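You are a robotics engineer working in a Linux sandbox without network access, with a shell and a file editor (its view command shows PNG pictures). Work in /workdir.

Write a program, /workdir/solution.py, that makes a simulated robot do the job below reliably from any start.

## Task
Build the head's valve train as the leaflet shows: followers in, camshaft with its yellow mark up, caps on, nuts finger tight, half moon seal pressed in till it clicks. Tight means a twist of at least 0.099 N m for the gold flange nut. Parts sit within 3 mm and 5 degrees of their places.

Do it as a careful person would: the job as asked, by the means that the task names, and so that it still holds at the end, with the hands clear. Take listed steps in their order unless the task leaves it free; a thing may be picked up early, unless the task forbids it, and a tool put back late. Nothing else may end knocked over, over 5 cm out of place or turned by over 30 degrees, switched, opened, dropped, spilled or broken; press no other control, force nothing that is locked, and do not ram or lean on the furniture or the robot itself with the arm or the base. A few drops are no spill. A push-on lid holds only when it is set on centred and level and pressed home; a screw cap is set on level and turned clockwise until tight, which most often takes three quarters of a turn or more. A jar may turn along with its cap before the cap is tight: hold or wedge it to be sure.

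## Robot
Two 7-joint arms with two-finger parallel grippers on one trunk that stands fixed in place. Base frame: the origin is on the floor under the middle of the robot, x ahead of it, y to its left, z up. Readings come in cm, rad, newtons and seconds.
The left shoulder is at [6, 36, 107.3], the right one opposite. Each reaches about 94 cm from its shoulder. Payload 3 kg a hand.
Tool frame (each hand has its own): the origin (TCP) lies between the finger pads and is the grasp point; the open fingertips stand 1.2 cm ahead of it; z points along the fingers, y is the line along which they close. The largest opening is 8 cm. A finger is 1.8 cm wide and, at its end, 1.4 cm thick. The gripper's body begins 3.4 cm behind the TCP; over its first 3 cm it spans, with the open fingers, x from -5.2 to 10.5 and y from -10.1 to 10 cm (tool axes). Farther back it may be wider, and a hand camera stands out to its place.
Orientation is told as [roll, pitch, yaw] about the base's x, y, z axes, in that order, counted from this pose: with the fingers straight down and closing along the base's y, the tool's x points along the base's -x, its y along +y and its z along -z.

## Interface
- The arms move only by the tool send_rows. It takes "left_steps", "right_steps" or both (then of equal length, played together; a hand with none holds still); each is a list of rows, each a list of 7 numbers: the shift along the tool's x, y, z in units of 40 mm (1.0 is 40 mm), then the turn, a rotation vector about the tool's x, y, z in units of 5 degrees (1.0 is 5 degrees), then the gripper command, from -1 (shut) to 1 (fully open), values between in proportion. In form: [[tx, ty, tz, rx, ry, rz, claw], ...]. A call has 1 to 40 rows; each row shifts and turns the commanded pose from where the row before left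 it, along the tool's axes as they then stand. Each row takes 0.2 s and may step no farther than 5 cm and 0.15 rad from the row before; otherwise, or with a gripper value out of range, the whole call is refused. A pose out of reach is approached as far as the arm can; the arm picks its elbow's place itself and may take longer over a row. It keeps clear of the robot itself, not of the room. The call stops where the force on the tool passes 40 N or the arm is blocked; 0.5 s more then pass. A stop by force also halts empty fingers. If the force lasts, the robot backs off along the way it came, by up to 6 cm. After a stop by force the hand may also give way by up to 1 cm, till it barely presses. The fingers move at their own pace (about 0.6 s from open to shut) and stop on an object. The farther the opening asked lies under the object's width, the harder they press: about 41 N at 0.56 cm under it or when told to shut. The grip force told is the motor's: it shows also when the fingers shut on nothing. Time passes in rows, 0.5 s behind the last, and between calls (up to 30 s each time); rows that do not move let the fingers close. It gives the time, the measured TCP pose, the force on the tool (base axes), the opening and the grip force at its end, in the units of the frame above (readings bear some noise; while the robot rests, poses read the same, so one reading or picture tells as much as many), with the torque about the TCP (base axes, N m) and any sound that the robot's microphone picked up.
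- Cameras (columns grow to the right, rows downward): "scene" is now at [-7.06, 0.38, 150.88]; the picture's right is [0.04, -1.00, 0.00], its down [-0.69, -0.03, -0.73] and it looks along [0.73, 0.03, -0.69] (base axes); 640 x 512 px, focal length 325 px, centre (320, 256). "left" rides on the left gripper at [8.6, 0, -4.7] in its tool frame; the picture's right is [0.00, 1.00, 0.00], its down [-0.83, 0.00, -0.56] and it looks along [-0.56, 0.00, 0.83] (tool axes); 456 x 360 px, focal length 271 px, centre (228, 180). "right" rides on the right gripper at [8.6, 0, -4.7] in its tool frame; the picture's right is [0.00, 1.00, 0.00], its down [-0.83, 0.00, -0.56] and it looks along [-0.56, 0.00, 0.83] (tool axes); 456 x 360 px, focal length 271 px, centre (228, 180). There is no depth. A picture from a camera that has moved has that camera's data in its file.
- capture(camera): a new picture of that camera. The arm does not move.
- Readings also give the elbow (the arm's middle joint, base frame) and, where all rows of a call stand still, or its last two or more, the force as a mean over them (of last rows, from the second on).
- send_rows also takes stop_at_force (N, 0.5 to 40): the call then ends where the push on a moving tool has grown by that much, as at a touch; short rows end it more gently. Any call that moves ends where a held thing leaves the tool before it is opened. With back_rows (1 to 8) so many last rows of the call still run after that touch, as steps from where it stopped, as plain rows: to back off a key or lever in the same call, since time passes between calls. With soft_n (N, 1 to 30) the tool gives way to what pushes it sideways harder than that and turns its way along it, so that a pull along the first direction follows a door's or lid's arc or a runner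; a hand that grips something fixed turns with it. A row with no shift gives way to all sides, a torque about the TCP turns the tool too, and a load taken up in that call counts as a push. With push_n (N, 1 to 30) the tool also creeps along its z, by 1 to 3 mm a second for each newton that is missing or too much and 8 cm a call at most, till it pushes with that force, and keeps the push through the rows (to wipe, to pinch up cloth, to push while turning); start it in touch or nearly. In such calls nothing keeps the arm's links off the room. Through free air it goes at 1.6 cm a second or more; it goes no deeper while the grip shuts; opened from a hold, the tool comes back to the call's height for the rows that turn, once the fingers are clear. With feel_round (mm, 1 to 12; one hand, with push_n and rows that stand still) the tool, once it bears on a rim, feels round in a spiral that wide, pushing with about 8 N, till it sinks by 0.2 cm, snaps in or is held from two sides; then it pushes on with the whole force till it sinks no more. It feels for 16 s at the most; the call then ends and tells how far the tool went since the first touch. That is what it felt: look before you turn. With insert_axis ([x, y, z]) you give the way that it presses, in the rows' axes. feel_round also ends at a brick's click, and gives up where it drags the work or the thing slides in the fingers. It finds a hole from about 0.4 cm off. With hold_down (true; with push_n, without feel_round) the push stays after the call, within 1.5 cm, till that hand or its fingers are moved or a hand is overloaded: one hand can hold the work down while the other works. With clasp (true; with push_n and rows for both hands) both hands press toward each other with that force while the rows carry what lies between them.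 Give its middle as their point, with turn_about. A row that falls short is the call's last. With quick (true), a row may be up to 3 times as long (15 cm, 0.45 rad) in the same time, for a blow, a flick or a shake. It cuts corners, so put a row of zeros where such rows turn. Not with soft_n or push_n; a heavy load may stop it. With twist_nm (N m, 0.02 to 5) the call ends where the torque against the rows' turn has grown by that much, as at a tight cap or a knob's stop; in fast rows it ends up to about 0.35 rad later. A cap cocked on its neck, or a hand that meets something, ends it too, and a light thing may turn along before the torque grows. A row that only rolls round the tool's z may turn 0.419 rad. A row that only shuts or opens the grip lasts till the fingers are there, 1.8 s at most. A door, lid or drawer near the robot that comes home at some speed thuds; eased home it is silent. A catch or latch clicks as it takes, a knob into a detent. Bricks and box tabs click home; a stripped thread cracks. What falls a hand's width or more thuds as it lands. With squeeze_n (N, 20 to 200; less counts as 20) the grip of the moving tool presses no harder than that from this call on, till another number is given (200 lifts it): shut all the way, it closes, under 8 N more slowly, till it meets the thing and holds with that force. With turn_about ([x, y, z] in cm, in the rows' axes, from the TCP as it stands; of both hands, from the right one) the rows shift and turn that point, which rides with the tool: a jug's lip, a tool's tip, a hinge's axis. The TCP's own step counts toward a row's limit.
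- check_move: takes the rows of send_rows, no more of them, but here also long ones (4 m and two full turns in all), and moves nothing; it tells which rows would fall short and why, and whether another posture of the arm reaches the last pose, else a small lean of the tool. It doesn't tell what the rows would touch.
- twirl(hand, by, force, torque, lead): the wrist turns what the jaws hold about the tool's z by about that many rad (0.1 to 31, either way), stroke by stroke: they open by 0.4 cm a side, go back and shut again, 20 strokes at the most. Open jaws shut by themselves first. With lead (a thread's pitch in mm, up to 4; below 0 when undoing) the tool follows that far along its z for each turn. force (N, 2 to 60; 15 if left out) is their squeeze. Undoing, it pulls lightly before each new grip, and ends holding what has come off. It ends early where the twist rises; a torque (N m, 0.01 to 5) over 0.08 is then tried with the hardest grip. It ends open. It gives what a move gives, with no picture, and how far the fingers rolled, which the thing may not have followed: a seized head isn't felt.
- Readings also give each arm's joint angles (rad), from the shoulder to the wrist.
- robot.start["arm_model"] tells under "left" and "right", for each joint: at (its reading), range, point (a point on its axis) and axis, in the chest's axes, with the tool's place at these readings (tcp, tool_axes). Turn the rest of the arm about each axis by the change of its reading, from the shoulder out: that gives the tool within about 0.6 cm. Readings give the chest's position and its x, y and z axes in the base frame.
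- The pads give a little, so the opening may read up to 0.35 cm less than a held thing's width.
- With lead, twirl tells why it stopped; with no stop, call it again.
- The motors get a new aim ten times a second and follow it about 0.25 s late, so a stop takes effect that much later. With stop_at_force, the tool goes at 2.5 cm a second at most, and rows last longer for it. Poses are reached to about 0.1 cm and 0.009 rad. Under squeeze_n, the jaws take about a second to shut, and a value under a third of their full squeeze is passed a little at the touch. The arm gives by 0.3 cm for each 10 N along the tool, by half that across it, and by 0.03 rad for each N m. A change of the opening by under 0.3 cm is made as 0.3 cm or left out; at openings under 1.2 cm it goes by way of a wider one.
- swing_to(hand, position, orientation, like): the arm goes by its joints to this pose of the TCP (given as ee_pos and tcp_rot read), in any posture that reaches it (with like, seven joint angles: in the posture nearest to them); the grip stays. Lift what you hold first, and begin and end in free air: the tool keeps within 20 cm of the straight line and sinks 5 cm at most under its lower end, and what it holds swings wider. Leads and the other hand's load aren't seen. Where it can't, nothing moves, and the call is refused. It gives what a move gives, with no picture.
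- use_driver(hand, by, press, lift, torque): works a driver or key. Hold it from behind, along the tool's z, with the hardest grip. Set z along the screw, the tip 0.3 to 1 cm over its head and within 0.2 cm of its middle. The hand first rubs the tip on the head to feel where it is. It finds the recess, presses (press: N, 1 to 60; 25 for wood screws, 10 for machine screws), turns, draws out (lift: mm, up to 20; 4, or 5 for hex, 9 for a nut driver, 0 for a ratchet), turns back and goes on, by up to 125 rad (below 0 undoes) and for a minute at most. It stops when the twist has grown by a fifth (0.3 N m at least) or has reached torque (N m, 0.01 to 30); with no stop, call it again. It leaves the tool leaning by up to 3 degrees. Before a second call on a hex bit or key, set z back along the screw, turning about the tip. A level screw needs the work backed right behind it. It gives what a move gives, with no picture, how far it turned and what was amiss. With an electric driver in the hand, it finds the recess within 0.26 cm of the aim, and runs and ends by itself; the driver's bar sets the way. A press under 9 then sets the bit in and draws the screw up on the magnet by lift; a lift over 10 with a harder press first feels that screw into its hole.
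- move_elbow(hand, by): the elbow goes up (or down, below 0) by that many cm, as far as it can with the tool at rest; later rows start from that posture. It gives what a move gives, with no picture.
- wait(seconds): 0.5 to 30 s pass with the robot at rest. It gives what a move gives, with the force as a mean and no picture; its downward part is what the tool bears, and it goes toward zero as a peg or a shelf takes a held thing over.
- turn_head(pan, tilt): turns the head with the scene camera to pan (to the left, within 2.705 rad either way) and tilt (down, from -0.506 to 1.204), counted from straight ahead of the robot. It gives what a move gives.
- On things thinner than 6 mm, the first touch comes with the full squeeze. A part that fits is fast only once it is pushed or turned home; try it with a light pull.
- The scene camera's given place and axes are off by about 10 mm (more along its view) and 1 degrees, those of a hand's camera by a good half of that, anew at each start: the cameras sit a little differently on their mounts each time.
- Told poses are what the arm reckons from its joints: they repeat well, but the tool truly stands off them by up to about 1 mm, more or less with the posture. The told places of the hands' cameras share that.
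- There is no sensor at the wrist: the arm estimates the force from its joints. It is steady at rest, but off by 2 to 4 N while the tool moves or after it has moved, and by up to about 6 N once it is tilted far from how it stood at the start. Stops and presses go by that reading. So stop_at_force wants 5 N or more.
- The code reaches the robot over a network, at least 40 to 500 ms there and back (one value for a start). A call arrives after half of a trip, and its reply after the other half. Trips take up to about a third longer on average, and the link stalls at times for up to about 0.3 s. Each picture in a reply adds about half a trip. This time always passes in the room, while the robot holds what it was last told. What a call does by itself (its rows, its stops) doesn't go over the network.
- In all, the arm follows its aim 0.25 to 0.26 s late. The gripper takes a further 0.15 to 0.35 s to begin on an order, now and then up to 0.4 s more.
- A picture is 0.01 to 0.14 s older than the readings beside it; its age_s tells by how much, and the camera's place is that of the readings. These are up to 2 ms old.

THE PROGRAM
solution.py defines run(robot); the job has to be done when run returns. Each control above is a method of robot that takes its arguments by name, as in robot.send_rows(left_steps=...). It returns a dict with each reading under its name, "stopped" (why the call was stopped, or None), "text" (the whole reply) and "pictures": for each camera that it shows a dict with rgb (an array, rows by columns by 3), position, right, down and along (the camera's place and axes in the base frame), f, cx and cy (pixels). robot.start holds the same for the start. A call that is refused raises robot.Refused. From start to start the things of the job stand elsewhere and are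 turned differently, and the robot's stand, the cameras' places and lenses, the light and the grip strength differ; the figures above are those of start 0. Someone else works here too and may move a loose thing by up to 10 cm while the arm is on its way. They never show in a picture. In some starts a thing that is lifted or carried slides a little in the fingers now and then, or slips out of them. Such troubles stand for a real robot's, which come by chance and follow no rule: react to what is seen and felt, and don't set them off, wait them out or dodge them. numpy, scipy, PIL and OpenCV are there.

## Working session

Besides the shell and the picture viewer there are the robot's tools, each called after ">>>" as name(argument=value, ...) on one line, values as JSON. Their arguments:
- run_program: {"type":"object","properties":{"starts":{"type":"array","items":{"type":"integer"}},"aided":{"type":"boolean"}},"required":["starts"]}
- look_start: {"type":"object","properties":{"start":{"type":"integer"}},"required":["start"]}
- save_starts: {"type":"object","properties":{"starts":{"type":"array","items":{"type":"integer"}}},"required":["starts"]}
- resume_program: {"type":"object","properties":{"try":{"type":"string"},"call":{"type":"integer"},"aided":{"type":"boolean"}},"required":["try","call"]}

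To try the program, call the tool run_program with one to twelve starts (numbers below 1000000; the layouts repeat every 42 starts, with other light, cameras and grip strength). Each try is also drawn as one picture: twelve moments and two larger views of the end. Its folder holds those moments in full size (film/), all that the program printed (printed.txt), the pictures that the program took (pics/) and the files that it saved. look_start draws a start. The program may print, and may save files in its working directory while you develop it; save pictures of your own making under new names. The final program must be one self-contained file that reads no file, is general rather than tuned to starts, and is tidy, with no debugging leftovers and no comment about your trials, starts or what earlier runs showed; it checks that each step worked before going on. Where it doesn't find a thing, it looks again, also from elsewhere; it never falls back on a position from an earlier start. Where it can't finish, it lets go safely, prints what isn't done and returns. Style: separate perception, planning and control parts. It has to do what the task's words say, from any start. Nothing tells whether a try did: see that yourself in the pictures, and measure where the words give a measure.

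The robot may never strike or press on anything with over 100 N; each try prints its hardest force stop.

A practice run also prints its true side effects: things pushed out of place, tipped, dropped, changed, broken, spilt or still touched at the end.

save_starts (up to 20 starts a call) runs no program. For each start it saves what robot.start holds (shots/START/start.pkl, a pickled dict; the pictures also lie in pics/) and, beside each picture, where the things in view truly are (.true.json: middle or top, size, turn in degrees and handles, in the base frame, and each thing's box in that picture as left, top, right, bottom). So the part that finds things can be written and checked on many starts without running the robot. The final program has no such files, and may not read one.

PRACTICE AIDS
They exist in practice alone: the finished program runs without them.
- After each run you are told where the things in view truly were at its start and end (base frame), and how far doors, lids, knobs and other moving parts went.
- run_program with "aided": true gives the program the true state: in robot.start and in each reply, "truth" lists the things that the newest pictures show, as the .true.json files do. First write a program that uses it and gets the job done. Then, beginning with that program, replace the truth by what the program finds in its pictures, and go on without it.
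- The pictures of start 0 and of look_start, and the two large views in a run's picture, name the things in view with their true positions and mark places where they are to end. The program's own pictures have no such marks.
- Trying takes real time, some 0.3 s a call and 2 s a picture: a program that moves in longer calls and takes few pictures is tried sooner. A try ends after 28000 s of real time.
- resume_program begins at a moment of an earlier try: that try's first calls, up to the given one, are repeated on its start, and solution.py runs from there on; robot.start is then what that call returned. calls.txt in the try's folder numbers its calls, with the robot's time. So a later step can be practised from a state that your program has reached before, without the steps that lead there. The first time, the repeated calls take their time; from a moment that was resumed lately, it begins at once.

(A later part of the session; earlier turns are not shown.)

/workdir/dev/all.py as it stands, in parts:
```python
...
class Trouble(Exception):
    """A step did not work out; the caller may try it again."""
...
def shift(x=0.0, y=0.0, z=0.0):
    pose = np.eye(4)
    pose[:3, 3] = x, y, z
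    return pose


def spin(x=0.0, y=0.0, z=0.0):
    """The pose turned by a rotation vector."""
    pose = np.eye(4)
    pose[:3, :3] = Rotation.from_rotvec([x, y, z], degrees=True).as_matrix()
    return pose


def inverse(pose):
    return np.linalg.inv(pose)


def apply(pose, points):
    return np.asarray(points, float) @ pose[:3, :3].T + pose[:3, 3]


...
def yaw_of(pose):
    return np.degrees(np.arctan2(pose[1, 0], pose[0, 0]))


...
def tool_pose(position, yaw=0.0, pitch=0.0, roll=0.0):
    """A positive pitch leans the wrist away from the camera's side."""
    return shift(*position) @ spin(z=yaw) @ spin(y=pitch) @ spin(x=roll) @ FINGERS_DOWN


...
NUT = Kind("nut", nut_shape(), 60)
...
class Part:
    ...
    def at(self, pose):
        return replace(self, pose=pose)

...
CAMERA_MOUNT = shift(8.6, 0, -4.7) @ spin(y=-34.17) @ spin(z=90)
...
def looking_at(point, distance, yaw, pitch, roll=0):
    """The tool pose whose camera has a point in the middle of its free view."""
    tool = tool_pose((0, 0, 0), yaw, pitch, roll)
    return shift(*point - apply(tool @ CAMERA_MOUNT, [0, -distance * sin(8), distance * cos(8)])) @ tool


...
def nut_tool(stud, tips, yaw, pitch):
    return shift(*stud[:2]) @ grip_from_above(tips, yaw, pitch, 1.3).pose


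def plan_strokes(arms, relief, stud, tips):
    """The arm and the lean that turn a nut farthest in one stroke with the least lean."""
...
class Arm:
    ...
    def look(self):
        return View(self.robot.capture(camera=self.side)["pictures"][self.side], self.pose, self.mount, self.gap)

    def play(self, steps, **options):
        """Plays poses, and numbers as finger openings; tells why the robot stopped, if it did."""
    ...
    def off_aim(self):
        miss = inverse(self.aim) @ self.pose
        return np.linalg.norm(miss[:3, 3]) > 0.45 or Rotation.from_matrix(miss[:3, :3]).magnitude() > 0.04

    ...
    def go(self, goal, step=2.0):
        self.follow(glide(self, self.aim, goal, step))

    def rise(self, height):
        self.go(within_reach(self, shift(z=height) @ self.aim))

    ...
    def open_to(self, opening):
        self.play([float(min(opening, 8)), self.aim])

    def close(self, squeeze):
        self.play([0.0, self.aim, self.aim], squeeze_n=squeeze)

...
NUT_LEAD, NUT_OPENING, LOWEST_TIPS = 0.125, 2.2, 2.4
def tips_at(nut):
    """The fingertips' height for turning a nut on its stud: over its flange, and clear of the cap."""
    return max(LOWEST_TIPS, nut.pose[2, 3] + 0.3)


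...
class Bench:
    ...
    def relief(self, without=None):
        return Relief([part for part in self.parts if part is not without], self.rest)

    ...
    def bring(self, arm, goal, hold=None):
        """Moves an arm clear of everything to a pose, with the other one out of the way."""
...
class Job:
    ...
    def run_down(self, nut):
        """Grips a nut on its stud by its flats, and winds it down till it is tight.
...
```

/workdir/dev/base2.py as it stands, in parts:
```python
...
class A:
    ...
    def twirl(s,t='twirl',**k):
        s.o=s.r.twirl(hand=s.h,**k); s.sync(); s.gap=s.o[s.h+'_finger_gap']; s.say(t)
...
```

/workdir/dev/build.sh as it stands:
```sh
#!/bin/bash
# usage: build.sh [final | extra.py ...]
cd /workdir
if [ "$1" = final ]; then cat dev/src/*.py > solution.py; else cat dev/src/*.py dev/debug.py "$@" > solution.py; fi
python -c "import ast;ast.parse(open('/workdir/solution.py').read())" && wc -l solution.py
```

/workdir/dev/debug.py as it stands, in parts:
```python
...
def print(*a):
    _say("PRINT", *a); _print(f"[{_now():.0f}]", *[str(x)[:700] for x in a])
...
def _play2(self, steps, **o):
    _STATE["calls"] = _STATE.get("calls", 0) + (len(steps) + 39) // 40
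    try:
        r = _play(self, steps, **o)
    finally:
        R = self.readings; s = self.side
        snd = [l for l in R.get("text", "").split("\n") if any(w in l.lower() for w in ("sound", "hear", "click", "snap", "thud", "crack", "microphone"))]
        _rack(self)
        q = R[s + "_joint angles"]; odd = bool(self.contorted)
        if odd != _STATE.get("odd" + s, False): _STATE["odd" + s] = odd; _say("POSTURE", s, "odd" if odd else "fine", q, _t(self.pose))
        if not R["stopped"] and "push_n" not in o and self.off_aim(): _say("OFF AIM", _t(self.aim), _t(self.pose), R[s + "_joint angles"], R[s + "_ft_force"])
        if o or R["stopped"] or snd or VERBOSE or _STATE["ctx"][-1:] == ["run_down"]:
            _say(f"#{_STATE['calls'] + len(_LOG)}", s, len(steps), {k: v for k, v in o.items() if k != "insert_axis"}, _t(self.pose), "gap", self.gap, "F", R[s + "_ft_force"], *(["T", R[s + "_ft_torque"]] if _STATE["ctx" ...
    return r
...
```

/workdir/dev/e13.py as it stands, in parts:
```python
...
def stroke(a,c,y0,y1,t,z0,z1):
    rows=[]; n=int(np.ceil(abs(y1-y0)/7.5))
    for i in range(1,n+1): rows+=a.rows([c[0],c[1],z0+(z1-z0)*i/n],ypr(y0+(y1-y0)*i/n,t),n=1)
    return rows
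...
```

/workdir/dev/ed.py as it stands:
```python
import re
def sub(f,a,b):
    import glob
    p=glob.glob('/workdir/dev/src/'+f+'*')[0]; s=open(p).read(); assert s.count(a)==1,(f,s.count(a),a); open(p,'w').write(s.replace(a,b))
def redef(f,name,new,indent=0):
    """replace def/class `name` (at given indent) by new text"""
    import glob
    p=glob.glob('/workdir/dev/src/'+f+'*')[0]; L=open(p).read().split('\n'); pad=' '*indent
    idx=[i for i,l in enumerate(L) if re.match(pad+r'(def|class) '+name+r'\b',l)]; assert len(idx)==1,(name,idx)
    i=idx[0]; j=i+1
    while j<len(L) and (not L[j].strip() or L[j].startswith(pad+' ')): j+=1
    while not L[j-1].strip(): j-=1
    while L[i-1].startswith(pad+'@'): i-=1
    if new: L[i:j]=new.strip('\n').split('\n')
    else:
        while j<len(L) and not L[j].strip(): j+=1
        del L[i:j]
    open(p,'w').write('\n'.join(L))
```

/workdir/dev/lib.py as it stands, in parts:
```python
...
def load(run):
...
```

```bash
cd /workdir; cut -c1-330 runs/011_start0/printed.txt | head -40; for r in 012 013 014; do echo == $r; cut -c1-200 runs/${r}_start0/printed.txt | head -45; done
```

```text
twirl t127.7 [77.06, -10.56, 88.54] [0.005, -0.002, -0.007] F [0.8, -0.8, -1.8] T [0.24, 0.13, -0.1] gap 2.14 0.1  {'stops so far': '4, the hardest at 50 N', 'fingers rolled': 6.283, 'strokes': 4}
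time: 127.7
left_ee_pos: [54.97, 39.97, 105.0]
left_tcp_rot: [0.0, 0.0, 0.0]
left_ft_force: [-1.0, 0.9, -1.1]
left_mean force: [-0.96, 0.84, -1.18]
left_ft_torque: [-0.03, -0.31, 0.06]
left_finger_gap: 8.0
left_finger_force: 0.0
left_joint angles: [-0.009, -0.143, -0.07, 2.292, -0.012, 0.993, -0.072]
left_elbow: [9.6, 36.59, 139.81]
right_ee_pos: [77.06, -10.56, 88.54]
right_tcp_rot: [0.005, -0.002, -0.007]
right_ft_force: [0.8, -0.8, -1.8]
right_mean force: [0.83, -0.66, -1.8]
right_ft_torque: [0.24, 0.13, -0.1]
right_finger_gap: 2.14
right_finger_force: 0.1
right_joint angles: [0.332, 0.86, 
[([77.1, -10.6, 87.2], -91.0, 0)]
twirl t156.5 [77.09, -10.59, 88.46] [0.005, 0.005, -0.009] F [0.8, 0.5, -0.5] T [0.09, 0.1, -0.05] gap 2.14 0.1  {'stops so far': '4, the hardest at 50 N', 'fingers rolled': 6.283, 'strokes': 4}
time: 156.5
left_ee_pos: [54.97, 39.97, 105.0]
left_tcp_rot: [0.0, 0.0, 0.0]
left_ft_force: [-1.1, 1.2, -1.4]
left_mean force: [-1.05, 1.17, -1.42]
left_ft_torque: [-0.06, -0.34, 0.03]
left_finger_gap: 8.0
left_finger_force: 0.0
left_joint angles: [-0.009, -0.143, -0.07, 2.292, -0.012, 0.993, -0.072]
left_elbow: [9.6, 36.59, 139.81]
right_ee_pos: [77.09, -10.59, 88.46]
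right_tcp_rot: [0.005, 0.005, -0.009]
right_ft_force: [0.8, 0.5, -0.5]
right_mean force: [0.85, 0.34, -0.55]
right_ft_torque: [0.09, 0.1, -0.05]
right_finger_gap: 2.14
right_finger_force: 0.1
right_joint angles: [0.325, 0.867, 0
[([77.1, -10.6, 87.1], -90.0, 0)]
== 012
start t272.1 [77.21, -10.59, 87.84] [0.011, 0.018, -0.007] F [-1.1, -0.1, 0.4] T [0.09, -0.13, 0.04] gap 2.14 0.2  {'stops so far': '4, the hardest at 50 N', 'fingers rolled': 6.283, 'strokes': 4, 'ar
ready t273.2 [77.18, -10.53, 87.75] [-0.003, 0.002, -0.002] F [1.8, -0.4, 0.3] T [0.14, 0.27, 0.07] gap 2.14 0.1  {'stops so far': '4, the hardest at 50 N'}
grip t274.7 [77.18, -10.58, 87.75] [-0.003, 0.002, -0.002] F [-0.3, -2.2, 0.9] T [0.05, 0.22, 0.06] gap 1.24 41.1  {'stops so far': '4, the hardest at 50 N'}
4 -3.9 [0.19, 0.34, -0.07] [0.9, -1.3, -0.2] 1.24 
8 -7.9 [0.23, 0.27, -0.06] [0.9, -1.2, -0.5] 1.24 
12 -12.0 [-0.01, 0.0, -0.16] [-0.2, 0.2, -0.6] 1.24 
16 -16.1 [-0.04, 0.02, -0.24] [-2.0, -2.4, 0.4] 1.24 
20 -19.9 [0.04, 0.13, -0.06] [-0.5, -2.9, -0.8] 1.24 
24 -24.0 [0.17, 0.12, -0.1] [0.4, -3.3, 0.4] 1.24 
28 -27.9 [0.12, 0.08, -0.01] [0.0, -3.1, -0.5] 1.24 
32 -31.9 [0.08, 0.09, -0.04] [-0.4, -3.3, -1.3] 1.24 
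36 -36.1 [0.02, 0.26, -0.03] [0.1, -1.5, -0.3] 1.24 
40 -40.3 [0.11, 0.29, -0.06] [1.4, -3.2, 0.2] 1.24 [([77.1, -10.6, 86.6], -131.0, 0)]
44 -44.1 [0.32, 0.35, -0.12] [1.4, -5.2, 0.0] 1.24 
48 -48.0 [0.25, 0.26, -0.04] [1.6, -3.5, 0.2] 1.24 [([77.1, -10.6, 86.6], -138.0, 0)]
52 -52.2 [0.14, 0.15, -0.04] [0.4, -3.0, -0.8] 1.24 
56 -55.8 [0.07, 0.19, -0.01] [0.2, -1.9, -0.6] 1.24 [([77.1, -10.6, 86.6], -146.0, 0)]
60 -59.9 [0.42, 0.14, -0.08] [-0.7, -4.3, 0.5] 1.24 
64 -63.9 [0.41, 0.26, -0.11] [1.9, -4.5, 0.2] 1.24 [([77.1, -10.6, 86.6], -154.0, 0)]
68 -68.1 [0.21, 0.28, -0.09] [0.9, -1.3, -1.8] 1.24 
72 -72.0 [0.21, 0.18, -0.02] [-3.3, -2.7, 0.5] 1.24 [([77.1, -10.6, 86.6], -162.0, 0)]
76 -75.9 [0.18, 0.24, 0.0] [-3.1, -4.2, -0.5] 1.24 
80 -79.9 [0.13, 0.31, 0.08] [-3.2, -4.1, 0.4] 1.22 [([77.1, -10.6, 86.6], -170.0, 0)]
84 -83.7 [0.14, 0.11, 0.15] [-3.7, -4.3, 0.4] 1.22 
88 -87.8 [0.27, 0.21, 0.11] [-2.5, -4.7, -0.1] 1.21 [([77.1, -10.6, 86.6], -176.0, 0)]
grip t306.1 [77.11, -10.67, 87.78] [-0.001, -0.002, -1.532] F [1.4, -0.1, -0.2] T [0.25, 0.15, -0.06] gap 2.21 0.1  {'stops so far': '4, the hardest at 50 N'}
open t307.3 [77.11, -10.67, 87.79] [-0.001, -0.002, -1.532] F [1.4, -0.1, -0.2] T [0.25, 0.16, -0.06] gap 2.21 0.0  {'stops so far': '4, the hardest at 50 N'}
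tilted t312.4 [77.18, -10.54, 90.74] [-0.004, -0.346, 1.396] F [-0.3, -0.2, -1.6] T [0.16, 0.15, 0.06] gap 2.21 0.2  {'stops so far': '4, the hardest at 50 N'}
free t314.7 [77.18, -10.41, 90.66] [0.002, -0.351, 0.41] F [2.4, -1.6, -0.6] T [0.3, 0.23, 0.24] gap 2.21 0.0 stopped in row 9 (right hand): the torque grew by the amount asked; the commanded pose is 
[0.1, 0.28, 0.07]
[0.1, 0.15, 0.04]
[0.21, 0.16, 0.13]
[0.07, 0.15, 0.16]
[0.06, 0.17, 0.2]
tilted t326.2 [77.22, -10.71, 90.79] [0.001, -0.349, 1.398] F [0.9, 0.0, 0.3] T [0.03, 0.14, 0.11] gap 2.21 0.0  {'stops so far': '4, the hardest at 50 N'}
free t329.9 [77.12, -10.56, 90.71] [-0.003, -0.354, -0.698] F [2.4, -0.6, 0.5] T [0.21, 0.19, 0.01] gap 2.21 0.0  {'stops so far': '4, the hardest at 50 N'}
[0.09, 0.1, 0.13]
[0.13, 0.21, 0.2]
[0.18, 0.2, 0.2]
[0.17, 0.31, 0.05]
[0.06, 0.14, 0.01]
== 013
start t272.1 [77.21, -10.59, 87.84] [0.011, 0.018, -0.007] F [-1.1, -0.1, 0.4] T [0.09, -0.13, 0.04] gap 2.14 0.2  {'stops so far': '4, the hardest at 50 N', 'fingers rolled': 6.283, 'strokes': 4, 'ar
ready t273.2 [77.16, -10.57, 87.65] [-0.003, 0.002, -0.002] F [2.0, 0.0, 0.3] T [0.11, 0.29, 0.05] gap 2.14 0.1  {'stops so far': '4, the hardest at 50 N'}
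grip t274.9 [77.16, -10.58, 87.66] [-0.003, 0.002, -0.002] F [1.9, -0.3, 0.2] T [0.11, 0.3, 0.05] gap 1.26 20.7  {'stops so far': '4, the hardest at 50 N'}
0 10 -10.1 [0.23, 0.18, -0.09] [-0.2, -1.0, 0.5] 1.26 20.8 None [] 
0 20 -20.2 [0.01, 0.4, 0.08] [0.4, -2.9, 0.3] 1.26 21.0 None [] [([77.1, -10.6, 86.6], -111.0, 0)]
0 30 -30.2 [-0.11, 0.08, -0.05] [-0.4, -1.6, -1.3] 1.26 20.3 None [] 
0 40 -40.3 [0.16, 0.02, -0.08] [-0.3, -3.7, -1.4] 1.26 20.5 None [] [([77.1, -10.6, 86.6], -131.0, 0)]
0 50 -50.1 [0.25, 0.03, -0.09] [-1.6, -3.5, -1.8] 1.26 20.6 None [] 
0 60 -60.3 [0.02, 0.31, -0.01] [0.5, -1.7, -0.1] 1.26 20.8 None [] [([77.1, -10.6, 86.6], -151.0, 0)]
0 70 -69.8 [0.19, 0.32, -0.08] [-3.6, -2.5, 0.4] 1.26 20.4 None [] 
0 80 -80.0 [0.27, 0.06, 0.04] [-4.3, -4.4, -0.7] 1.26 20.8 None [] [([77.1, -10.6, 86.6], -170.0, 0)]
0 90 -89.8 [0.14, 0.32, 0.15] [-1.8, -2.8, 1.2] 1.3 22.3 None [] 
0 100 -99.9 [0.2, 0.06, 0.08] [-3.4, -2.3, 0.6] 1.37 22.0 None [] [([77.1, -10.6, 86.6], -176.0, 0)]
0 110 -109.9 [0.34, 0.3, -0.14] [-1.9, -1.0, 1.0] 1.42 20.8 None [] 
0 120 -120.1 [0.2, 0.17, -0.13] [-4.3, -2.3, -1.1] 1.43 20.4 None [] [([77.1, -10.6, 86.6], -176.0, 0)]
grip t298.8 [77.1, -10.59, 87.71] [0.0, 0.0, -2.096] F [0.2, -0.5, -1.1] T [0.18, 0.13, -0.13] gap 2.42 0.1  {'stops so far': '4, the hardest at 50 N'}
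open t300.0 [77.1, -10.59, 87.7] [0.0, 0.0, -2.096] F [0.2, -0.5, -1.1] T [0.18, 0.12, -0.13] gap 2.42 0.1  {'stops so far': '4, the hardest at 50 N'}
grip t305.7 [77.16, -10.58, 87.64] [0.0, 0.0, 0.0] F [1.0, 0.0, -0.7] T [0.22, 0.19, -0.09] gap 1.43 19.7  {'stops so far': '4, the hardest at 50 N'}
1 10 -10.1 [0.06, 0.14, -0.06] [-0.3, -1.8, -0.3] 1.39 18.3 None [] 
1 20 -20.4 [0.13, 0.16, -0.04] [0.6, -2.7, -0.7] 1.31 18.2 None [] [([77.1, -10.6, 86.6], -176.0, 0)]
1 30 -29.8 [0.22, 0.16, 0.16] [-0.6, -4.6, -0.5] 1.3 18.0 None [] 
1 40 -40.1 [0.13, 0.01, 0.13] [-0.1, -3.5, 0.8] 1.37 20.6 None [] [([77.1, -10.6, 86.6], -176.0, 0)]
1 50 -49.9 [0.09, 0.19, -0.08] [0.3, -2.9, 0.5] 1.42 20.4 None [] 
1 60 -60.0 [0.26, 0.32, -0.12] [-0.4, -3.5, -0.6] 1.43 20.9 None [] [([77.1, -10.6, 86.6], -176.0, 0)]
1 70 -70.0 [0.02, 0.0, 0.04] [-2.9, -1.5, -0.1] 1.39 19.3 None [] 
1 80 -80.1 [0.2, 0.16, 0.04] [-1.7, -3.1, 0.1] 1.3 19.4 None [] [([77.1, -10.6, 86.6], -176.0, 0)]
1 90 -89.7 [0.23, 0.04, 0.15] [-2.5, -2.6, 0.0] 1.3 18.4 None [] 
1 100 -99.7 [0.13, 0.15, 0.1] [-3.3, 0.3, 0.3] 1.36 22.2 None [] [([77.1, -10.6, 86.6], -176.0, 0)]
1 110 -109.9 [0.14, 0.18, 0.03] [2.2, 2.4, -0.3] 1.42 20.1 None [] 
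1 120 -120.0 [0.1, 0.33, 0.03] [-1.1, -0.1, 0.5] 1.43 21.0 None [] [([77.1, -10.6, 86.6], -176.0, 0)]
grip t330.1 [77.21, -10.57, 87.64] [0.0, 0.002, -2.093] F [0.7, 0.5, -0.8] T [0.06, 0.2, 0.01] gap 2.42 0.2  {'stops so far': '4, the hardest at 50 N'}
open t331.2 [77.21, -10.57, 87.64] [0.0, 0.002, -2.093] F [0.7, 0.4, -0.8] T [0.06, 0.2, 0.01] gap 2.42 0.1  {'stops so far': '4, the hardest at 50 N'}
grip t336.4 [77.17, -10.57, 87.63] [-0.002, 0.002, 0.0] F [0.4, -1.0, -0.9] T [0.09, 0.21, 0.06] gap 1.39 41.2  {'stops so far': '4, the hardest at 50 N'}
2 10 -10.3 [0.0, 0.07, -0.3] [-0.5, -0.2, -0.9] 1.34 40.9 None [] 
2 20 -20.5 [0.04, 0.12, -0.16] [-0.6, -2.2, -0.6] 1.26 40.7 None [] [([77.1, -10.6, 86.6], -176.0, 0)]
2 30 -29.9 [0.11, 0.33, 0.07] [0.6, -4.4, 0.0] 1.24 41.1 None [] 
2 40 -39.6 [0.11, 0.15, 0.19] [0.3, -2.4, -0.8] 1.27 41.3 None [] [([77.1, -10.6, 86.6], 175.0, 0)]
2 50 -49.8 [0.33, 0.0, 0.12] [-1.4, -4.4, 0.0] 1.34 41.0 None [] 
2 60 -59.9 [0.21, 0.18, 0.19] [-0.9, -4.9, 0.9] 1.39 40.7 None [] [([77.1, -10.6, 86.6], 174.0, 0)]
2 70 -70.1 [0.21, 0.19, 0.03] [-2.4, -5.1, -0.2] 1.39 41.5 None [] 
2 80 -80.2 [0.1, 0.12, -0.13] [-3.4, -2.6, 1.7] 1.34 41.5 None [] [([77.1, -10.6, 86.6], 174.0, 0)]
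2 90 -90.5 [0.29, 0.18, -0.17] [-0.5, -3.8, -0.5] 1.26 41.1 None [] 
2 100 -99.6 [0.27, 0.16, 0.16] [-0.9, -1.3, 0.6] 1.25 41.3 None [] [([77.1, -10.6, 86.6], 174.0, 0)]
2 110 -109.5 [0.03, -0.1, 0.11] [-2.1, 1.1, 0.0] 1.34 40.9 None [] 
2 120 -119.7 [-0.02, 0.17, 0.12] [-3.6, 0.9, -0.5] 1.39 41.3 None [] [([77.1, -10.6, 86.6], 174.0, 0)]
== 014
   fine 4 [0.   0.03 0.02] [-0.002  0.002  0.   ]
at t15.3 [77.12, 26.43, 75.96] [0.002, 0.002, 1.571] F [-1.0, 2.0, -0.7] T [-0.26, -0.5, 0.14] gap 4.2 0.0  
grip t17.2 [77.11, 26.43, 75.95] [0.002, 0.002, 1.571] F [-0.9, 1.8, -0.8] T [-0.24, -0.51, 0.15] gap 2.87 41.6  
   fine 2 [0.   0.   0.05] [-0.002  0.002  0.   ]
down t27.7 [79.5, 11.35, 83.84] [0.002, 0.004, 1.569] F [-0.5, -0.2, -2.3] T [-0.25, -0.27, 0.05] gap 2.89 41.1  
w t28.9 [79.5, 11.35, 83.85] [0.002, 0.006, 1.571] F [-0.7, -0.7, -2.3] T [-0.24, -0.24, 0.05] gap 2.89 41.0  
[([79.5, 11.3, 82.2], -95.0, 0)]
grip t31.3 [79.52, 11.34, 83.94] [0.002, -0.003, 1.571] F [-1.0, 2.2, -1.2] T [-0.27, -0.25, 0.05] gap 3.49 0.1  
RESULT 12.15 [([79.5, 11.3, 81.0], -93.0, 0)]
   fine 4 [ 0.04  0.04 -0.02] [-0.004 -0.001  0.   ]
at t46.7 [76.54, 20.24, 76.51] [-0.003, 0.009, 1.566] F [-1.4, 0.7, -0.6] T [-0.17, -0.11, -0.02] gap 4.19 0.0 stopped in row 5 (left hand): the force on the tool changed by as much as was asked; the 
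grip t48.1 [76.54, 20.24, 76.51] [-0.003, 0.009, 1.566] F [-1.3, 0.5, -0.7] T [-0.15, -0.11, -0.01] gap 2.86 40.9  {'stops so far': '1, the hardest at 40 N'}
   fine 0 [-0.   -0.01 -0.07] [ 0.     0.    -0.002]
down t54.9 [79.67, 5.84, 84.94] [0.0, 0.0, 1.569] F [-0.1, 0.8, -0.7] T [-0.12, -0.14, 0.22] gap 2.86 41.1 stopped in row 5 (left hand): the force on the tool changed by as much as was asked; the comm
w t56.1 [79.68, 5.85, 84.96] [0.0, 0.0, 1.569] F [0.0, 0.8, -0.6] T [-0.13, -0.15, 0.21] gap 2.86 40.8  {'stops so far': '1, the hardest at 40 N'}
feel t59.8 [79.5, 5.88, 83.2] [-0.003, 0.0, 1.571] F [0.3, 0.6, 0.9] T [-0.16, -0.07, 0.03] gap 2.86 40.5 stopped in row 3 (left hand): it sank and bears again, or is held from two sides; the commande
time: 59.8
[([79.5, 5.9, 81.0], -95.0, 0)]
grip t61.8 [79.5, 5.88, 83.19] [-0.003, 0.0, 1.571] F [0.5, 0.7, -0.4] T [-0.15, -0.08, 0.04] gap 3.46 0.1  {'stops so far': '1, the hardest at 40 N'}
RESULT 6.85 [([79.5, 5.9, 81.0], -95.0, 0)]
   fine 4 [ 0.02  0.02 -0.06] [-0.    -0.005 -0.004]
at t78.2 [71.1, 26.92, 75.9] [-0.005, 0.262, 1.566] F [-0.5, 1.1, -0.1] T [-0.13, -0.19, 0.09] gap 4.16 0.0  {'stops so far': '1, the hardest at 40 N'}
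grip t79.7 [71.1, 26.91, 75.91] [-0.005, 0.262, 1.566] F [-0.5, 1.0, -0.1] T [-0.12, -0.18, 0.1] gap 2.89 41.2  {'stops so far': '1, the hardest at 40 N'}
   fine 2 [ 0.02 -0.02  0.04] [-0.    -0.005 -0.004]
down t92.3 [79.51, 1.62, 83.9] [-0.005, 0.26, 1.566] F [0.5, 3.6, -0.6] T [0.08, -0.2, 0.1] gap 2.89 40.7  {'stops so far': '1, the hardest at 40 N'}
w t93.5 [79.52, 1.61, 83.88] [-0.005, 0.258, 1.565] F [0.8, 3.5, -1.4] T [0.06, -0.2, 0.11] gap 2.89 40.6  {'stops so far': '1, the hardest at 40 N'}
[([79.5, 1.7, 82.3], -95.0, 0)]
grip t95.3 [79.42, 1.56, 83.87] [-0.005, 0.258, 1.565] F [-0.5, 1.1, -1.3] T [-0.09, -0.23, 0.02] gap 3.49 0.0  {'stops so far': '1, the hardest at 40 N'}
RESULT 2.65 [([79.5, 1.7, 81.0], -95.0, 0)]
   fine 0 [ 0.01  0.   -0.02] [ 0.    -0.002  0.002]
at t105.2 [70.51, 20.83, 75.85] [0.0, 0.0, 0.002] F [-1.5, 0.6, -0.2] T [-0.11, -0.37, -0.01] gap 4.19 0.1  {'stops so far': '1, the hardest at 40 N'}
grip t106.7 [70.51, 20.82, 75.86] [0.0, 0.0, 0.002] F [-1.7, 0.9, -0.1] T [-0.12, -0.37, -0.03] gap 2.87 41.0  {'stops so far': '1, the hardest at 40 N'}
relay low t117.1 [69.83, -0.05, 79.5] [-0.003, -0.016, -0.002] F [-1.9, -0.3, 2.0] T [-0.01, -0.37, 0.18] gap 2.87 40.9 stopped in row 10 (left hand): the force on the tool changed by as much as was a
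relay down t118.4 [69.78, -0.01, 79.51] [0.0, -0.009, 0.002] F [-0.5, 0.2, 0.4] T [-0.07, -0.19, 0.1] gap 2.87 41.3 stopped in row 3 (left hand): the force on the tool changed by as much as was asked;
grip t120.1 [69.81, -0.01, 79.54] [0.0, -0.002, 0.002] F [-0.6, 0.6, 0.5] T [-0.06, -0.21, 0.11] gap 4.18 0.2  {'stops so far': '1, the hardest at 40 N'}
[([70.5, -1.1, 73.3], -95.0, 0)]
   fine 4 [-0.06  0.02 -0.05] [0.    0.    0.002]
at t139.9 [69.77, 0.02, 79.56] [0.0, -0.004, 0.0] F [1.3, -0.6, 3.6] T [0.06, 0.18, 0.1] gap 4.2 0.2  {'stops so far': '1, the hardest at 40 N'}
grip t141.4 [69.8, 0.03, 79.56] [0.0, -0.005, 0.0] F [1.4, -0.4, 4.4] T [0.08, 0.11, 0.11] gap 0.0 29.9  {'stops so far': '1, the hardest at 40 N'}
   fine 4 [ 0.05 -0.03 -0.02] [-0.002  0.002  0.   ]
down t157.9 [79.58, -13.18, 83.89] [0.002, 0.002, 1.571] F [-0.1, -3.2, 1.9] T [0.48, 0.11, 0.05] gap 0.0 30.0  {'stops so far': '1, the hardest at 40 N'}
w t159.1 [79.58, -13.19, 83.9] [0.002, 0.002, 1.571] F [-0.1, -3.2, 1.9] T [0.48, 0.11, 0.05] gap 0.0 29.3  {'stops so far': '1, the hardest at 40 N'}
[]
grip t161.1 [79.58, -13.19, 83.9] [0.002, 0.002, 1.571] F [-0.1, -3.2, 1.9] T [0.48, 0.11, 0.05] gap 3.5 0.1  {'stops so far': '1, the hardest at 40 N'}
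RESULT -12.15 []
```

```bash
cd /workdir; cat > /tmp/a.py <<'E'
exec(open('dev/ed.py').read())
redef('g_','wind','''
    def wind(self, nut, strokes, yaw):
        """Turns a gripped nut clockwise, stroke by stroke, till the fingers slip over its corners twice running.

        They slip at more than the twist that is asked for, most of all when they turn slowly, as in the last stroke.
        """
        def turning(start, end, tips, step=7.5 if strokes.pitch else 20):
            count = int(np.ceil(abs(end - start) / step - 1e-6))
            return [nut_tool(nut.seat[:3, 3], tips, yaw, strokes.pitch) for yaw in np.linspace(start, end, count + 1)]

        arm, last = strokes.arm, strokes.first - strokes.sweep
        flats, slips, back = arm.gap, 0, []
        while slips < 2:
            if nut.over_seat < -0.45:
                raise Trouble("the nut turns and turns without getting tight")
            pressed = tips_at(nut) - (0.12 if nut.over_seat > 0.51 else 0.03)
            halfway, gaps, pace = max(last, yaw - 30), [], [2] if slips else []
            for steps in (back + turning(yaw, halfway, pressed, *pace), turning(halfway, last, pressed, *pace)[1:] + turning(last, last, pressed)):
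                if arm.play(steps) or arm.gap < 1.0 or arm.off_aim():
                    raise Trouble("the fingers lost the nut")
                gaps.append(arm.gap)
            slips = slips + 1 if max(gaps) > flats + 0.06 else 0
            if not slips:
                nut.pose = nut.pose @ shift(z=NUT_LEAD * (last - yaw) / 360) @ spin(z=last - yaw)
            yaw = strokes.first
            back = [NUT_OPENING] + turning(last, yaw, pressed)[1:] + turning(yaw, yaw, tips_at(nut)) * 2 + [0.0]
''',4)
E
python - < /tmp/a.py
cat > dev/x_tmp.py <<'E'

def _first(self):
    b = self.bench
    for nut in [p for p in b.parts if p.kind is NUT and p.seat[1, 3] < 1 and (p.seat[0, 3] < 0 or p.seat[1, 3] == 0)]:
        strokes = plan_strokes(self.arms, b.relief(nut), nut.seat[:3, 3], LOWEST_TIPS)
        arm = strokes.arm; at = lambda yaw: nut_tool(nut.seat[:3, 3], 2.4, yaw, strokes.pitch)
        def truth():
            arm.opening = 4.0; b.bring(arm, shift(z=3) @ at(strokes.first - 20))
            v = arm.look(); ts = [t for t in v.truth or [] if "nut" in t["name"]]
            t = min(ts, key=lambda t: np.linalg.norm(apply(inverse(arm.origin), t["centre"])[:2] - nut.seat[:2, 3]))
            return t["yaw"]
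        def flat(top):
            own = truth() + 90 - yaw_of(arm.origin)
            return top - (top - own) % 60
        def grip(top, squeeze):
            yaw = flat(top)
            for attempt in range(2):
                arm.opening = NUT_OPENING; b.bring(arm, shift(z=2) @ at(yaw)); arm.go(at(yaw)); arm.close(squeeze)
                if arm.gap < 1.33: break
                arm.open_to(NUT_OPENING); arm.rise(3); yaw -= 30
            return yaw
        def turn(top, squeeze, by, step):
            yaw = grip(top, squeeze); g0, f = arm.gap, arm.readings[arm.side + "_finger_force"]
            arm.play([at(y) for y in np.linspace(yaw, yaw + by, int(abs(by) / step) + 1)] + [at(yaw + by)] * 2); g = arm.gap
            arm.open_to(NUT_OPENING); arm.rise(3); return truth(), g0, g, f
        print(nut.seat[:2, 3], strokes.pitch, strokes.sweep, "as left", truth())
        for k in range(2): print(" undone", turn(strokes.first - 45, 60, 35, 3))
        if strokes.pitch == 0:
            for torque in (0.099, 0.2):
                grip(strokes.first - 60, 60); arm.open_to(NUT_OPENING)
                r = arm.robot.twirl(hand=arm.side, by=3.0, force=40, torque=torque, lead=1.25); arm.readings.update(r); arm.aim = arm.pose; arm.opening = arm.gap
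                arm.rise(3); print(" twirl", torque, truth(), r["stopped"], [l for l in r["text"].split("\n") if "roll" in l or "twist" in l or "stop" in l])
                print(" undone", turn(strokes.first - 45, 60, 35, 3))
        for k in range(3): print(" 20 N", turn(strokes.first, 20, -35, 2))
        print(" undone", turn(strokes.first - 45, 60, 35, 3))
        yaw = flat(strokes.first); nut.pose = nut.seat @ spin(z=yaw); 
        for k in range(3):
            try: self.run_down(nut); break
            except Trouble as t: print(t)
        print(" new wind", truth())
        print(" then slow", turn(strokes.first, 60, -25, 1))
E
python dev/resume.py 045_start115 17 0 dev/x_tmp.py
```

```text
2474 solution.py
snapshot at call 784 seal
```

>>> resume_program(try="045_start115", call=816, aided=true)

```text
start 115: the program ran to its end; ended at 3178 s after 347 calls; force stops 0; side effects: none; picture: runs/048_start115/film.png
truly, at the start (base frame, cm): cam follower middle [65.1, 27.5, 74.3], turned -99.0 degrees; cam follower middle [64.1, 21.4, 74.3], turned -99.0 degrees; cam follower middle [71.1, 26.5, 74.3], turned -99.0 degrees; cam follower middle [70.1, 20.4, 74.3], turned -99.0 degrees; cam follower middle [77.0, 25.6, 74.3], turned -99.0 degrees; cam follower middle [76.0, 19.5, 74.3], turned -99.0 degrees; new camshaft middle [62.5, -2.4, 76.2], turned -93.0 degrees; cam cap middle [72.3, -28.3, 73.8], turned 1.0 degrees; cam cap middle [76.9, -28.2, 73.8], turned 1.0 degrees; cam cap middle [81.5, -28.1, 73.8], turned 1.0 degrees; gold flange nut middle [63.0, -24.1, 73.3], turned -89.0 degrees; gold flange nut middle [63.1, -28.6, 73.3], turned -89.0 degrees; gold flange nut middle [63.2, -33.1, 73.3], turned -89.0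 degrees; gold flange nut middle [67.6, -24.0, 73.3], turned -89.0 degrees; gold flange nut middle [67.7, -28.5, 73.3], turned -89.0 degrees; gold flange nut middle [67.8, -33.0, 73.3], turned -89.0 degrees
truly, at the end (base frame, cm): cam follower middle [79.5, -3.7, 81.0], turned -54.0 degrees; cam follower middle [79.5, -13.3, 81.0], turned -63.0 degrees; cam follower middle [79.5, 1.7, 81.0], turned 109.0 degrees; cam follower middle [79.5, -7.9, 81.0], turned -102.0 degrees; cam follower middle [79.5, 5.9, 81.0], turned -130.0 degrees; cam follower middle [79.5, 11.3, 81.0], turned -122.0 degrees; new camshaft middle [79.5, -2.3, 84.0], turned -90.0 degrees; cam cap middle [79.5, -1.0, 85.1], turned -90.0 degrees; cam cap middle [79.5, -10.5, 85.1], turned -90.0 degrees; cam cap middle [79.5, 8.5, 85.1], turned -90.0 degrees; gold flange nut middle [81.9, -1.0, 86.6], turned 20.0 degrees; gold flange nut middle [77.1, -1.0, 86.6], turned -163.0 degrees; half moon seal middle [69.6, -7.4, 72.8], turned -31.0 degrees; black boot middle [62.3, -49.5, 74.6], turned -90.0 degrees
[2485] [2.4 0. ] -20 60 as left 20.0
[2500]  undone (55.0, 1.22, 1.22, 28.1)
[2516]  undone (90.0, 1.25, 1.25, 27.9)
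[2534]  20 N (55.0, 1.25, 1.25, 18.2)
[2552]  20 N (26.0, 1.25, 1.26, 17.1)
[2569]  20 N (26.0, 1.25, 1.41, 17.0)
[2584]  undone (60.0, 1.22, 1.22, 27.9)
[2617]  new wind 20.0
[2634]  then slow (20.0, 1.22, 1.38, 27.9)
[2639] [-2.4  0. ] 0 240 as left -150.0
[2655]  undone (-115.0, 1.25, 1.25, 27.8)
[2674]  undone (-80.0, 1.25, 1.25, 27.9)
[2703]  twirl 0.099 -153.0 the twist at the wrist rose to the torque asked for ['fingers rolled: 1.117', 'stopped: the twist at the wrist rose to the torque asked for']
[2719]  undone (-118.0, 1.25, 1.25, 27.8)
[2750]  twirl 0.2 -159.0 the twist at the wrist rose to the torque asked for ['fingers rolled: 1.152', 'stopped: the twist at the wrist rose to the torque asked for']
[2767]  undone (-125.0, 1.25, 1.25, 28.0)
[2785]  20 N (-154.0, 1.26, 1.3, 16.4)
[2802]  20 N (-154.0, 1.26, 1.41, 16.6)
[2819]  20 N (-154.0, 1.26, 1.42, 17.1)
[2835]  undone (-120.0, 1.25, 1.25, 28.1)
[2888]  new wind -162.0
[2905]  then slow (-163.0, 1.25, 1.38, 27.6)
[2907] [-2.4 -9.6] 0 240 as left -106.0
[2923]  undone (-71.0, 1.25, 1.25, 27.6)
[2937]  undone (-36.0, 1.25, 1.25, 28.1)
[2967]  twirl 0.099 -110.0 the twist at the wrist rose to the torque asked for ['fingers rolled: 1.117', 'stopped: the twist at the wrist rose to the torque asked for']
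[2984]  undone (-75.0, 1.25, 1.25, 27.9)
[3015]  twirl 0.2 -114.0 the twist at the wrist rose to the torque asked for ['fingers rolled: 1.152', 'stopped: the twist at the wrist rose to the torque asked for']
[3032]  undone (-79.0, 1.25, 1.25, 27.7)
[3050]  20 N (-109.0, 1.26, 1.31, 16.8)
[3066]  20 N (-110.0, 1.26, 1.42, 16.6)
[3083]  20 N (-110.0, 1.26, 1.42, 16.8)
[3100]  undone (-75.0, 1.25, 1.25, 28.0)
[3153]  new wind -117.0
[3172]  then slow (-118.0, 1.25, 1.38, 28.3)
[3178] not done: 1 x seal
```

```bash
cd /workdir; ls -t view | head -60; ls pics | head; ls runs/002_start1/pics runs/005_start0/pics | head -40
```

```text
a.png
b.png
runs/002_start1/pics:
000_scene.pngls: cannot access 'runs/005_start0/pics': No such file or directory
```

```bash
cd /workdir; cat > /tmp/a.py <<'E'
exec(open('dev/lib.py').read())
best=[]
for run in ('045_start116','045_start118','045_start120','045_start124'):
    L=load(run)
    for i,r in enumerate(L['views']):
        if not np.allclose(r['origin'],L['origins'][r['side']=='right']): continue
        C=r['tool']@r['mount']; P=apply(inverse(C),[[16,y,z] for y in (-18,18) for z in (-2,22)])
        if (P[:,2]>5).all():
            n=((np.abs(P[:,0]/P[:,2])<.84)&(np.abs(P[:,1]/P[:,2])<.66)).sum(); best.append((n,C[0,2],run,i))
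print(sorted(best)[-6:])
im=cv2.imread('start0/pics/000_scene.png'); print(im.shape)
import glob
f=sorted(glob.glob('runs/00[3-9]*/pics/*')+glob.glob('runs/00[1-9]*/*.png')); print(f[:40])
E
python - < /tmp/a.py; head -30 dev/e1.py
```

```text
[(np.int64(1), np.float64(0.8360865439387155), '045_start120', 67), (np.int64(1), np.float64(0.8376527580793584), '045_start116', 68), (np.int64(1), np.float64(0.8429089238539386), '045_start118', 67), (np.int64(2), np.float64(0.7025411158736782), '045_start116', 64), (np.int64(2), np.float64(0.7026419711776511), '045_start120', 63), (np.int64(2), np.float64(0.7136310562745836), '045_start118', 63)]
(512, 640, 3)
['runs/005_start0/film.png', 'runs/006_start0/film.png', 'runs/007_start0/film.png', 'runs/008_start0/film.png', 'runs/009_start0/film.png']
def run(robot):
    b=B(robot)
    print(robot.start.get('truth'))
    print([m for m in dir(robot) if not m.startswith('_')])
    o=b.move('right',[50,-45,105],ypr())
    print(o['text']); print(o.keys())
    b.shot('scene')
    b.look('left',[102,0,91],36,0,25,'leaf')
    b.look('left',[102,10,91],28,0,25,'leafL')
    b.look('left',[102,-10,91],28,0,25,'leafR')
    b.look('left',[78,0,82],30,0,56,'head')
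    b.look('left',[78,0,82],28,0,85,'headtop')
    b.look('left',[64,0,76],28,0,85,'camtop')
    b.look('left',[70,24,75],25,0,85,'foltop')
    b.move('left',[55,36,105],ypr())
    b.look('right',[72,-27,74],28,0,85,'tray')
    b.look('right',[64,-27,74],17,0,56,'nuts')
    b.look('right',[76,-27,74],17,0,56,'caps')
    b.look('right',[84,-27,74],17,0,56,'seal')
    b.move('right',[50,-45,105],ypr())
    b.save()
```

```bash
cd /workdir; find . -iname "*leaf*" | head; cat > solution.py <<'E'
import numpy as np, cv2
def run(robot):
    pass
E
cat > dev/x_tmp.py <<'E'

def _first(self):
    b = self.bench; arm = self.arms[0]
    for k, y in enumerate((10, -10)):
        arm = self.arms[y < 0]; arm.opening = 8.0
        pose = looking_at(np.array([20, y, 10.0]), 27, 180, 0)
        pose = tool_pose((-6, y, 14), 0, -22)
        b.bring(arm, pose); v = arm.look(); cv2.imwrite(f"leaf{k}.png", v.rgb[..., ::-1])
E
python dev/resume.py 045_start115 17 0 dev/x_tmp.py; python - <<'E'
exec(open('dev/lib.py').read())
T=tool_pose((-6,10,14),0,-22)@CAMERA_MOUNT; print(T)
E
```

```text
2441 solution.py
snapshot at call 784 seal
[[ -0.      0.557   0.831 -15.734]
 [  1.      0.      0.     10.   ]
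 [ -0.      0.831  -0.557  15.136]
 [  0.      0.      0.      1.   ]]
```

```bash
cd /workdir; sed -i 's/tool_pose((-6, y, 14), 0, -22)/tool_pose((4, y, 17), 0, -38)/' dev/x_tmp.py; python dev/resume.py 045_start115 17 0 dev/x_tmp.py
```

```text
2441 solution.py
snapshot at call 784 seal
```

>>> resume_program(try="045_start115", call=816, aided=true)

```text
start 115: the program ran to its end; ended at 2494 s after 7 calls; force stops 0; side effects: none; picture: runs/049_start115/film.png
truly, at the start (base frame, cm): cam follower middle [65.1, 27.5, 74.3], turned -99.0 degrees; cam follower middle [64.1, 21.4, 74.3], turned -99.0 degrees; cam follower middle [71.1, 26.5, 74.3], turned -99.0 degrees; cam follower middle [70.1, 20.4, 74.3], turned -99.0 degrees; cam follower middle [77.0, 25.6, 74.3], turned -99.0 degrees; cam follower middle [76.0, 19.5, 74.3], turned -99.0 degrees; new camshaft middle [62.5, -2.4, 76.2], turned -93.0 degrees; cam cap middle [72.3, -28.3, 73.8], turned 1.0 degrees; cam cap middle [76.9, -28.2, 73.8], turned 1.0 degrees; cam cap middle [81.5, -28.1, 73.8], turned 1.0 degrees; gold flange nut middle [63.0, -24.1, 73.3], turned -89.0 degrees; gold flange nut middle [63.1, -28.6, 73.3], turned -89.0 degrees; gold flange nut middle [63.2, -33.1, 73.3], turned -89.0 degrees; gold flange nut middle [67.6, -24.0, 73.3], turned -89.0 degrees; gold flange nut middle [67.7, -28.5, 73.3], turned -89.0 degrees; gold flange nut middle [67.8, -33.0, 73.3], turned -89.0 degrees
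truly, at the end (base frame, cm): cam follower middle [79.5, -3.7, 81.0], turned -54.0 degrees; cam follower middle [79.5, -13.3, 81.0], turned -63.0 degrees; cam follower middle [79.5, 1.7, 81.0], turned 109.0 degrees; cam follower middle [79.5, -7.9, 81.0], turned -102.0 degrees; cam follower middle [79.5, 5.9, 81.0], turned -130.0 degrees; cam follower middle [79.5, 11.3, 81.0], turned -122.0 degrees; new camshaft middle [79.5, -2.3, 84.0], turned -90.0 degrees; cam cap middle [79.5, -1.0, 85.1], turned -90.0 degrees; cam cap middle [79.5, -10.5, 85.1], turned -90.0 degrees; cam cap middle [79.5, 8.5, 85.1], turned -90.0 degrees; half moon seal middle [69.6, -7.4, 72.8], turned -31.0 degrees; black boot middle [62.3, -49.5, 74.6], turned -90.0 degrees
[ WARN:0@7.210] global loadsave.cpp:1063 imwrite_ Unsupported depth image for selected encoder is fallbacked to CV_8U.
[2494] not done: 1 x seal
```

```bash
cd /workdir; python - <<'E'
import cv2,numpy as np
ims=[cv2.resize(cv2.imread(f'runs/049_start115/leaf{k}.png')[:300],None,fx=2.6,fy=2.6,interpolation=cv2.INTER_CUBIC) for k in (0,1)]
cv2.imwrite('view/a.png',np.vstack(ims))
E
```

```text
(no output)
```

View /workdir/view/a.png

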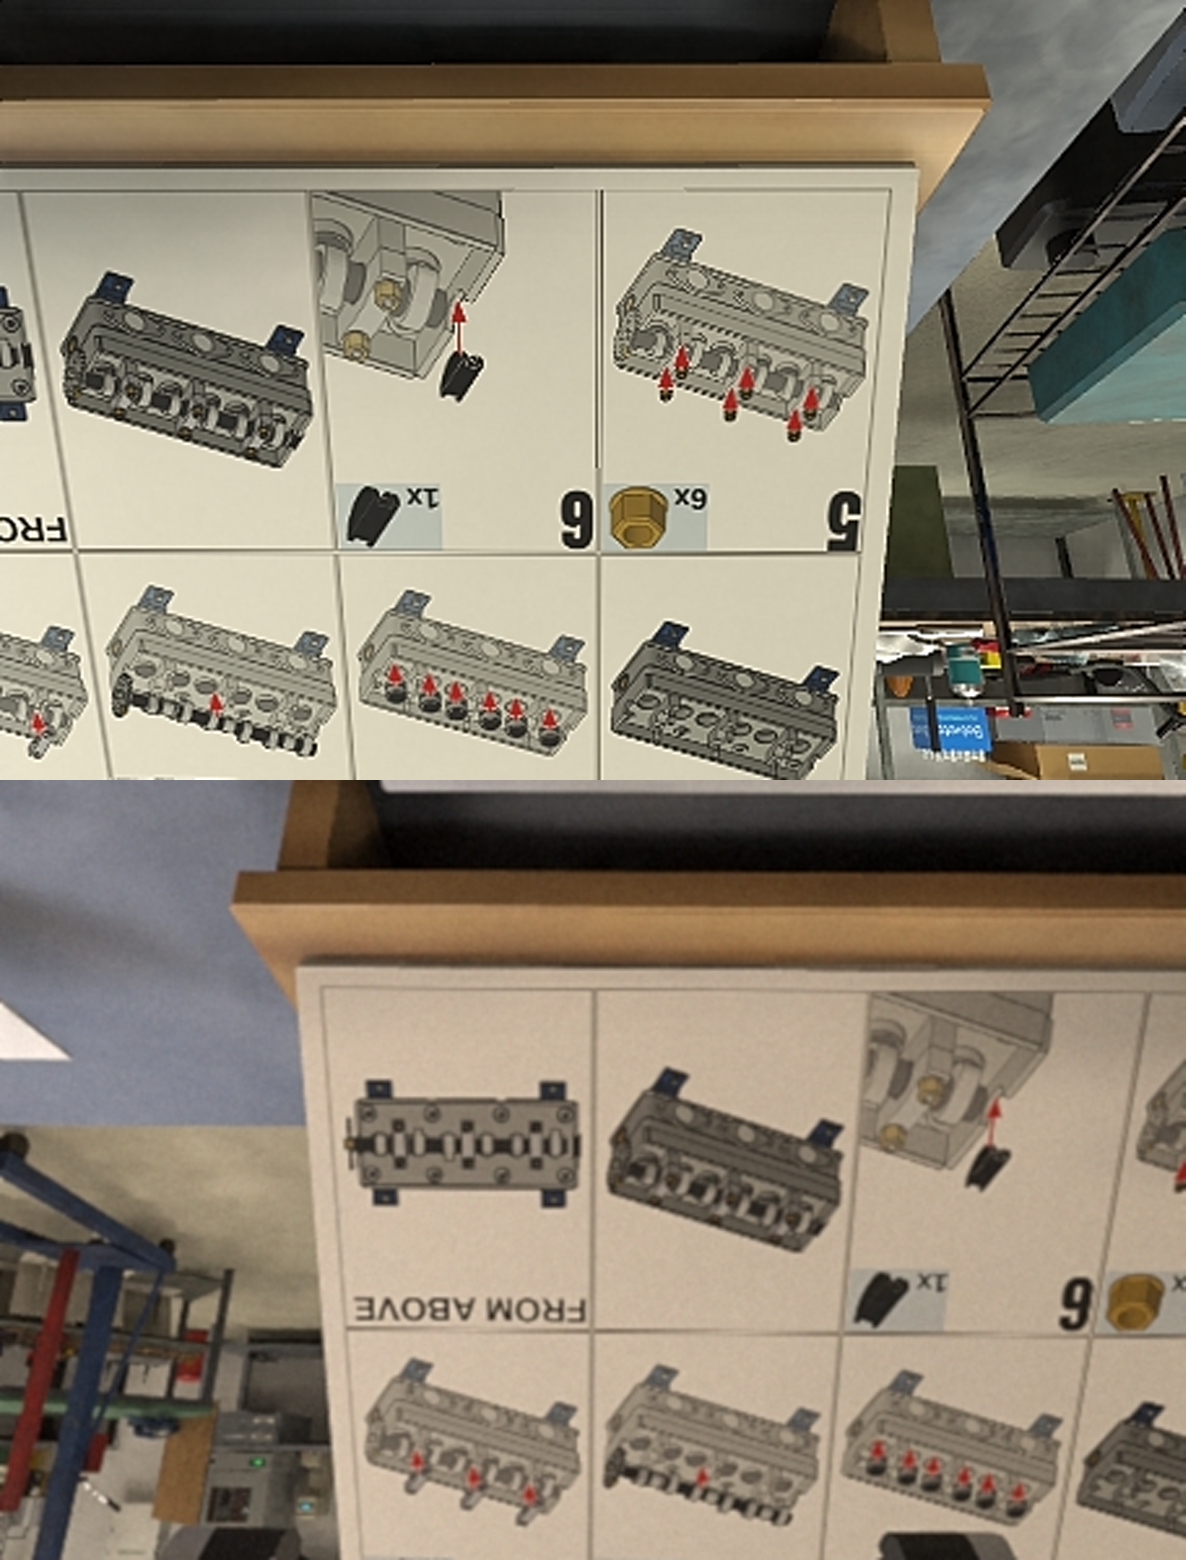

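```bash
cd /workdir; cat > /tmp/a.py <<'E'
exec(open('dev/ed.py').read())
redef('g_','wind','''
    def wind(self, nut, strokes, yaw):
        """Turns a gripped nut clockwise, stroke by stroke, till the fingers slip over its corners twice running.

        The last stroke is slow: only then do the fingers give their full twist, well over what is asked, before they slip.
        """
        def turning(start, end, tips, slowly=False):
            step = 2 if slowly else 7.5 if strokes.pitch else 20
            yaws = np.linspace(start, end, int(np.ceil(abs(end - start) / step - 1e-6)) + 1)
            return [nut_tool(nut.seat[:3, 3], tips, yaw, strokes.pitch) for yaw in yaws]

        arm, last = strokes.arm, strokes.first - strokes.sweep
        flats, slips, back = arm.gap, 0, []
        while slips < 2:
            if nut.over_seat < -0.45:
                raise Trouble("the nut turns and turns without getting tight")
            pressed = tips_at(nut) - (0.12 if nut.over_seat > 0.51 else 0.03)
            pause, gaps = max(last, yaw - 30), []
            for steps in (back + turning(yaw, pause, pressed, slips > 0),
                          turning(pause, last, pressed, slips > 0)[1:] + turning(last, last, pressed)):
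                if arm.play(steps) or arm.gap < 1.0 or arm.off_aim():
                    raise Trouble("the fingers lost the nut")
                gaps.append(arm.gap)
            slips = slips + 1 if max(gaps) > flats + 0.06 else 0
            if not slips:
                nut.pose = nut.pose @ shift(z=NUT_LEAD * (last - yaw) / 360) @ spin(z=last - yaw)
            yaw = strokes.first
            back = [NUT_OPENING] + turning(last, yaw, pressed)[1:] + turning(yaw, yaw, tips_at(nut)) * 2 + [0.0]
''',4)
s=open('dev/debug.py').read()
a='"gap", self.gap, "F",'
assert s.count(a)==1
open('dev/debug.py','w').write(s.replace(a,'"gap", self.gap, "N", R[s + "_finger_force"], "F",'))
E
python - < /tmp/a.py; dev/build.sh
```

```text
2417 solution.py
```

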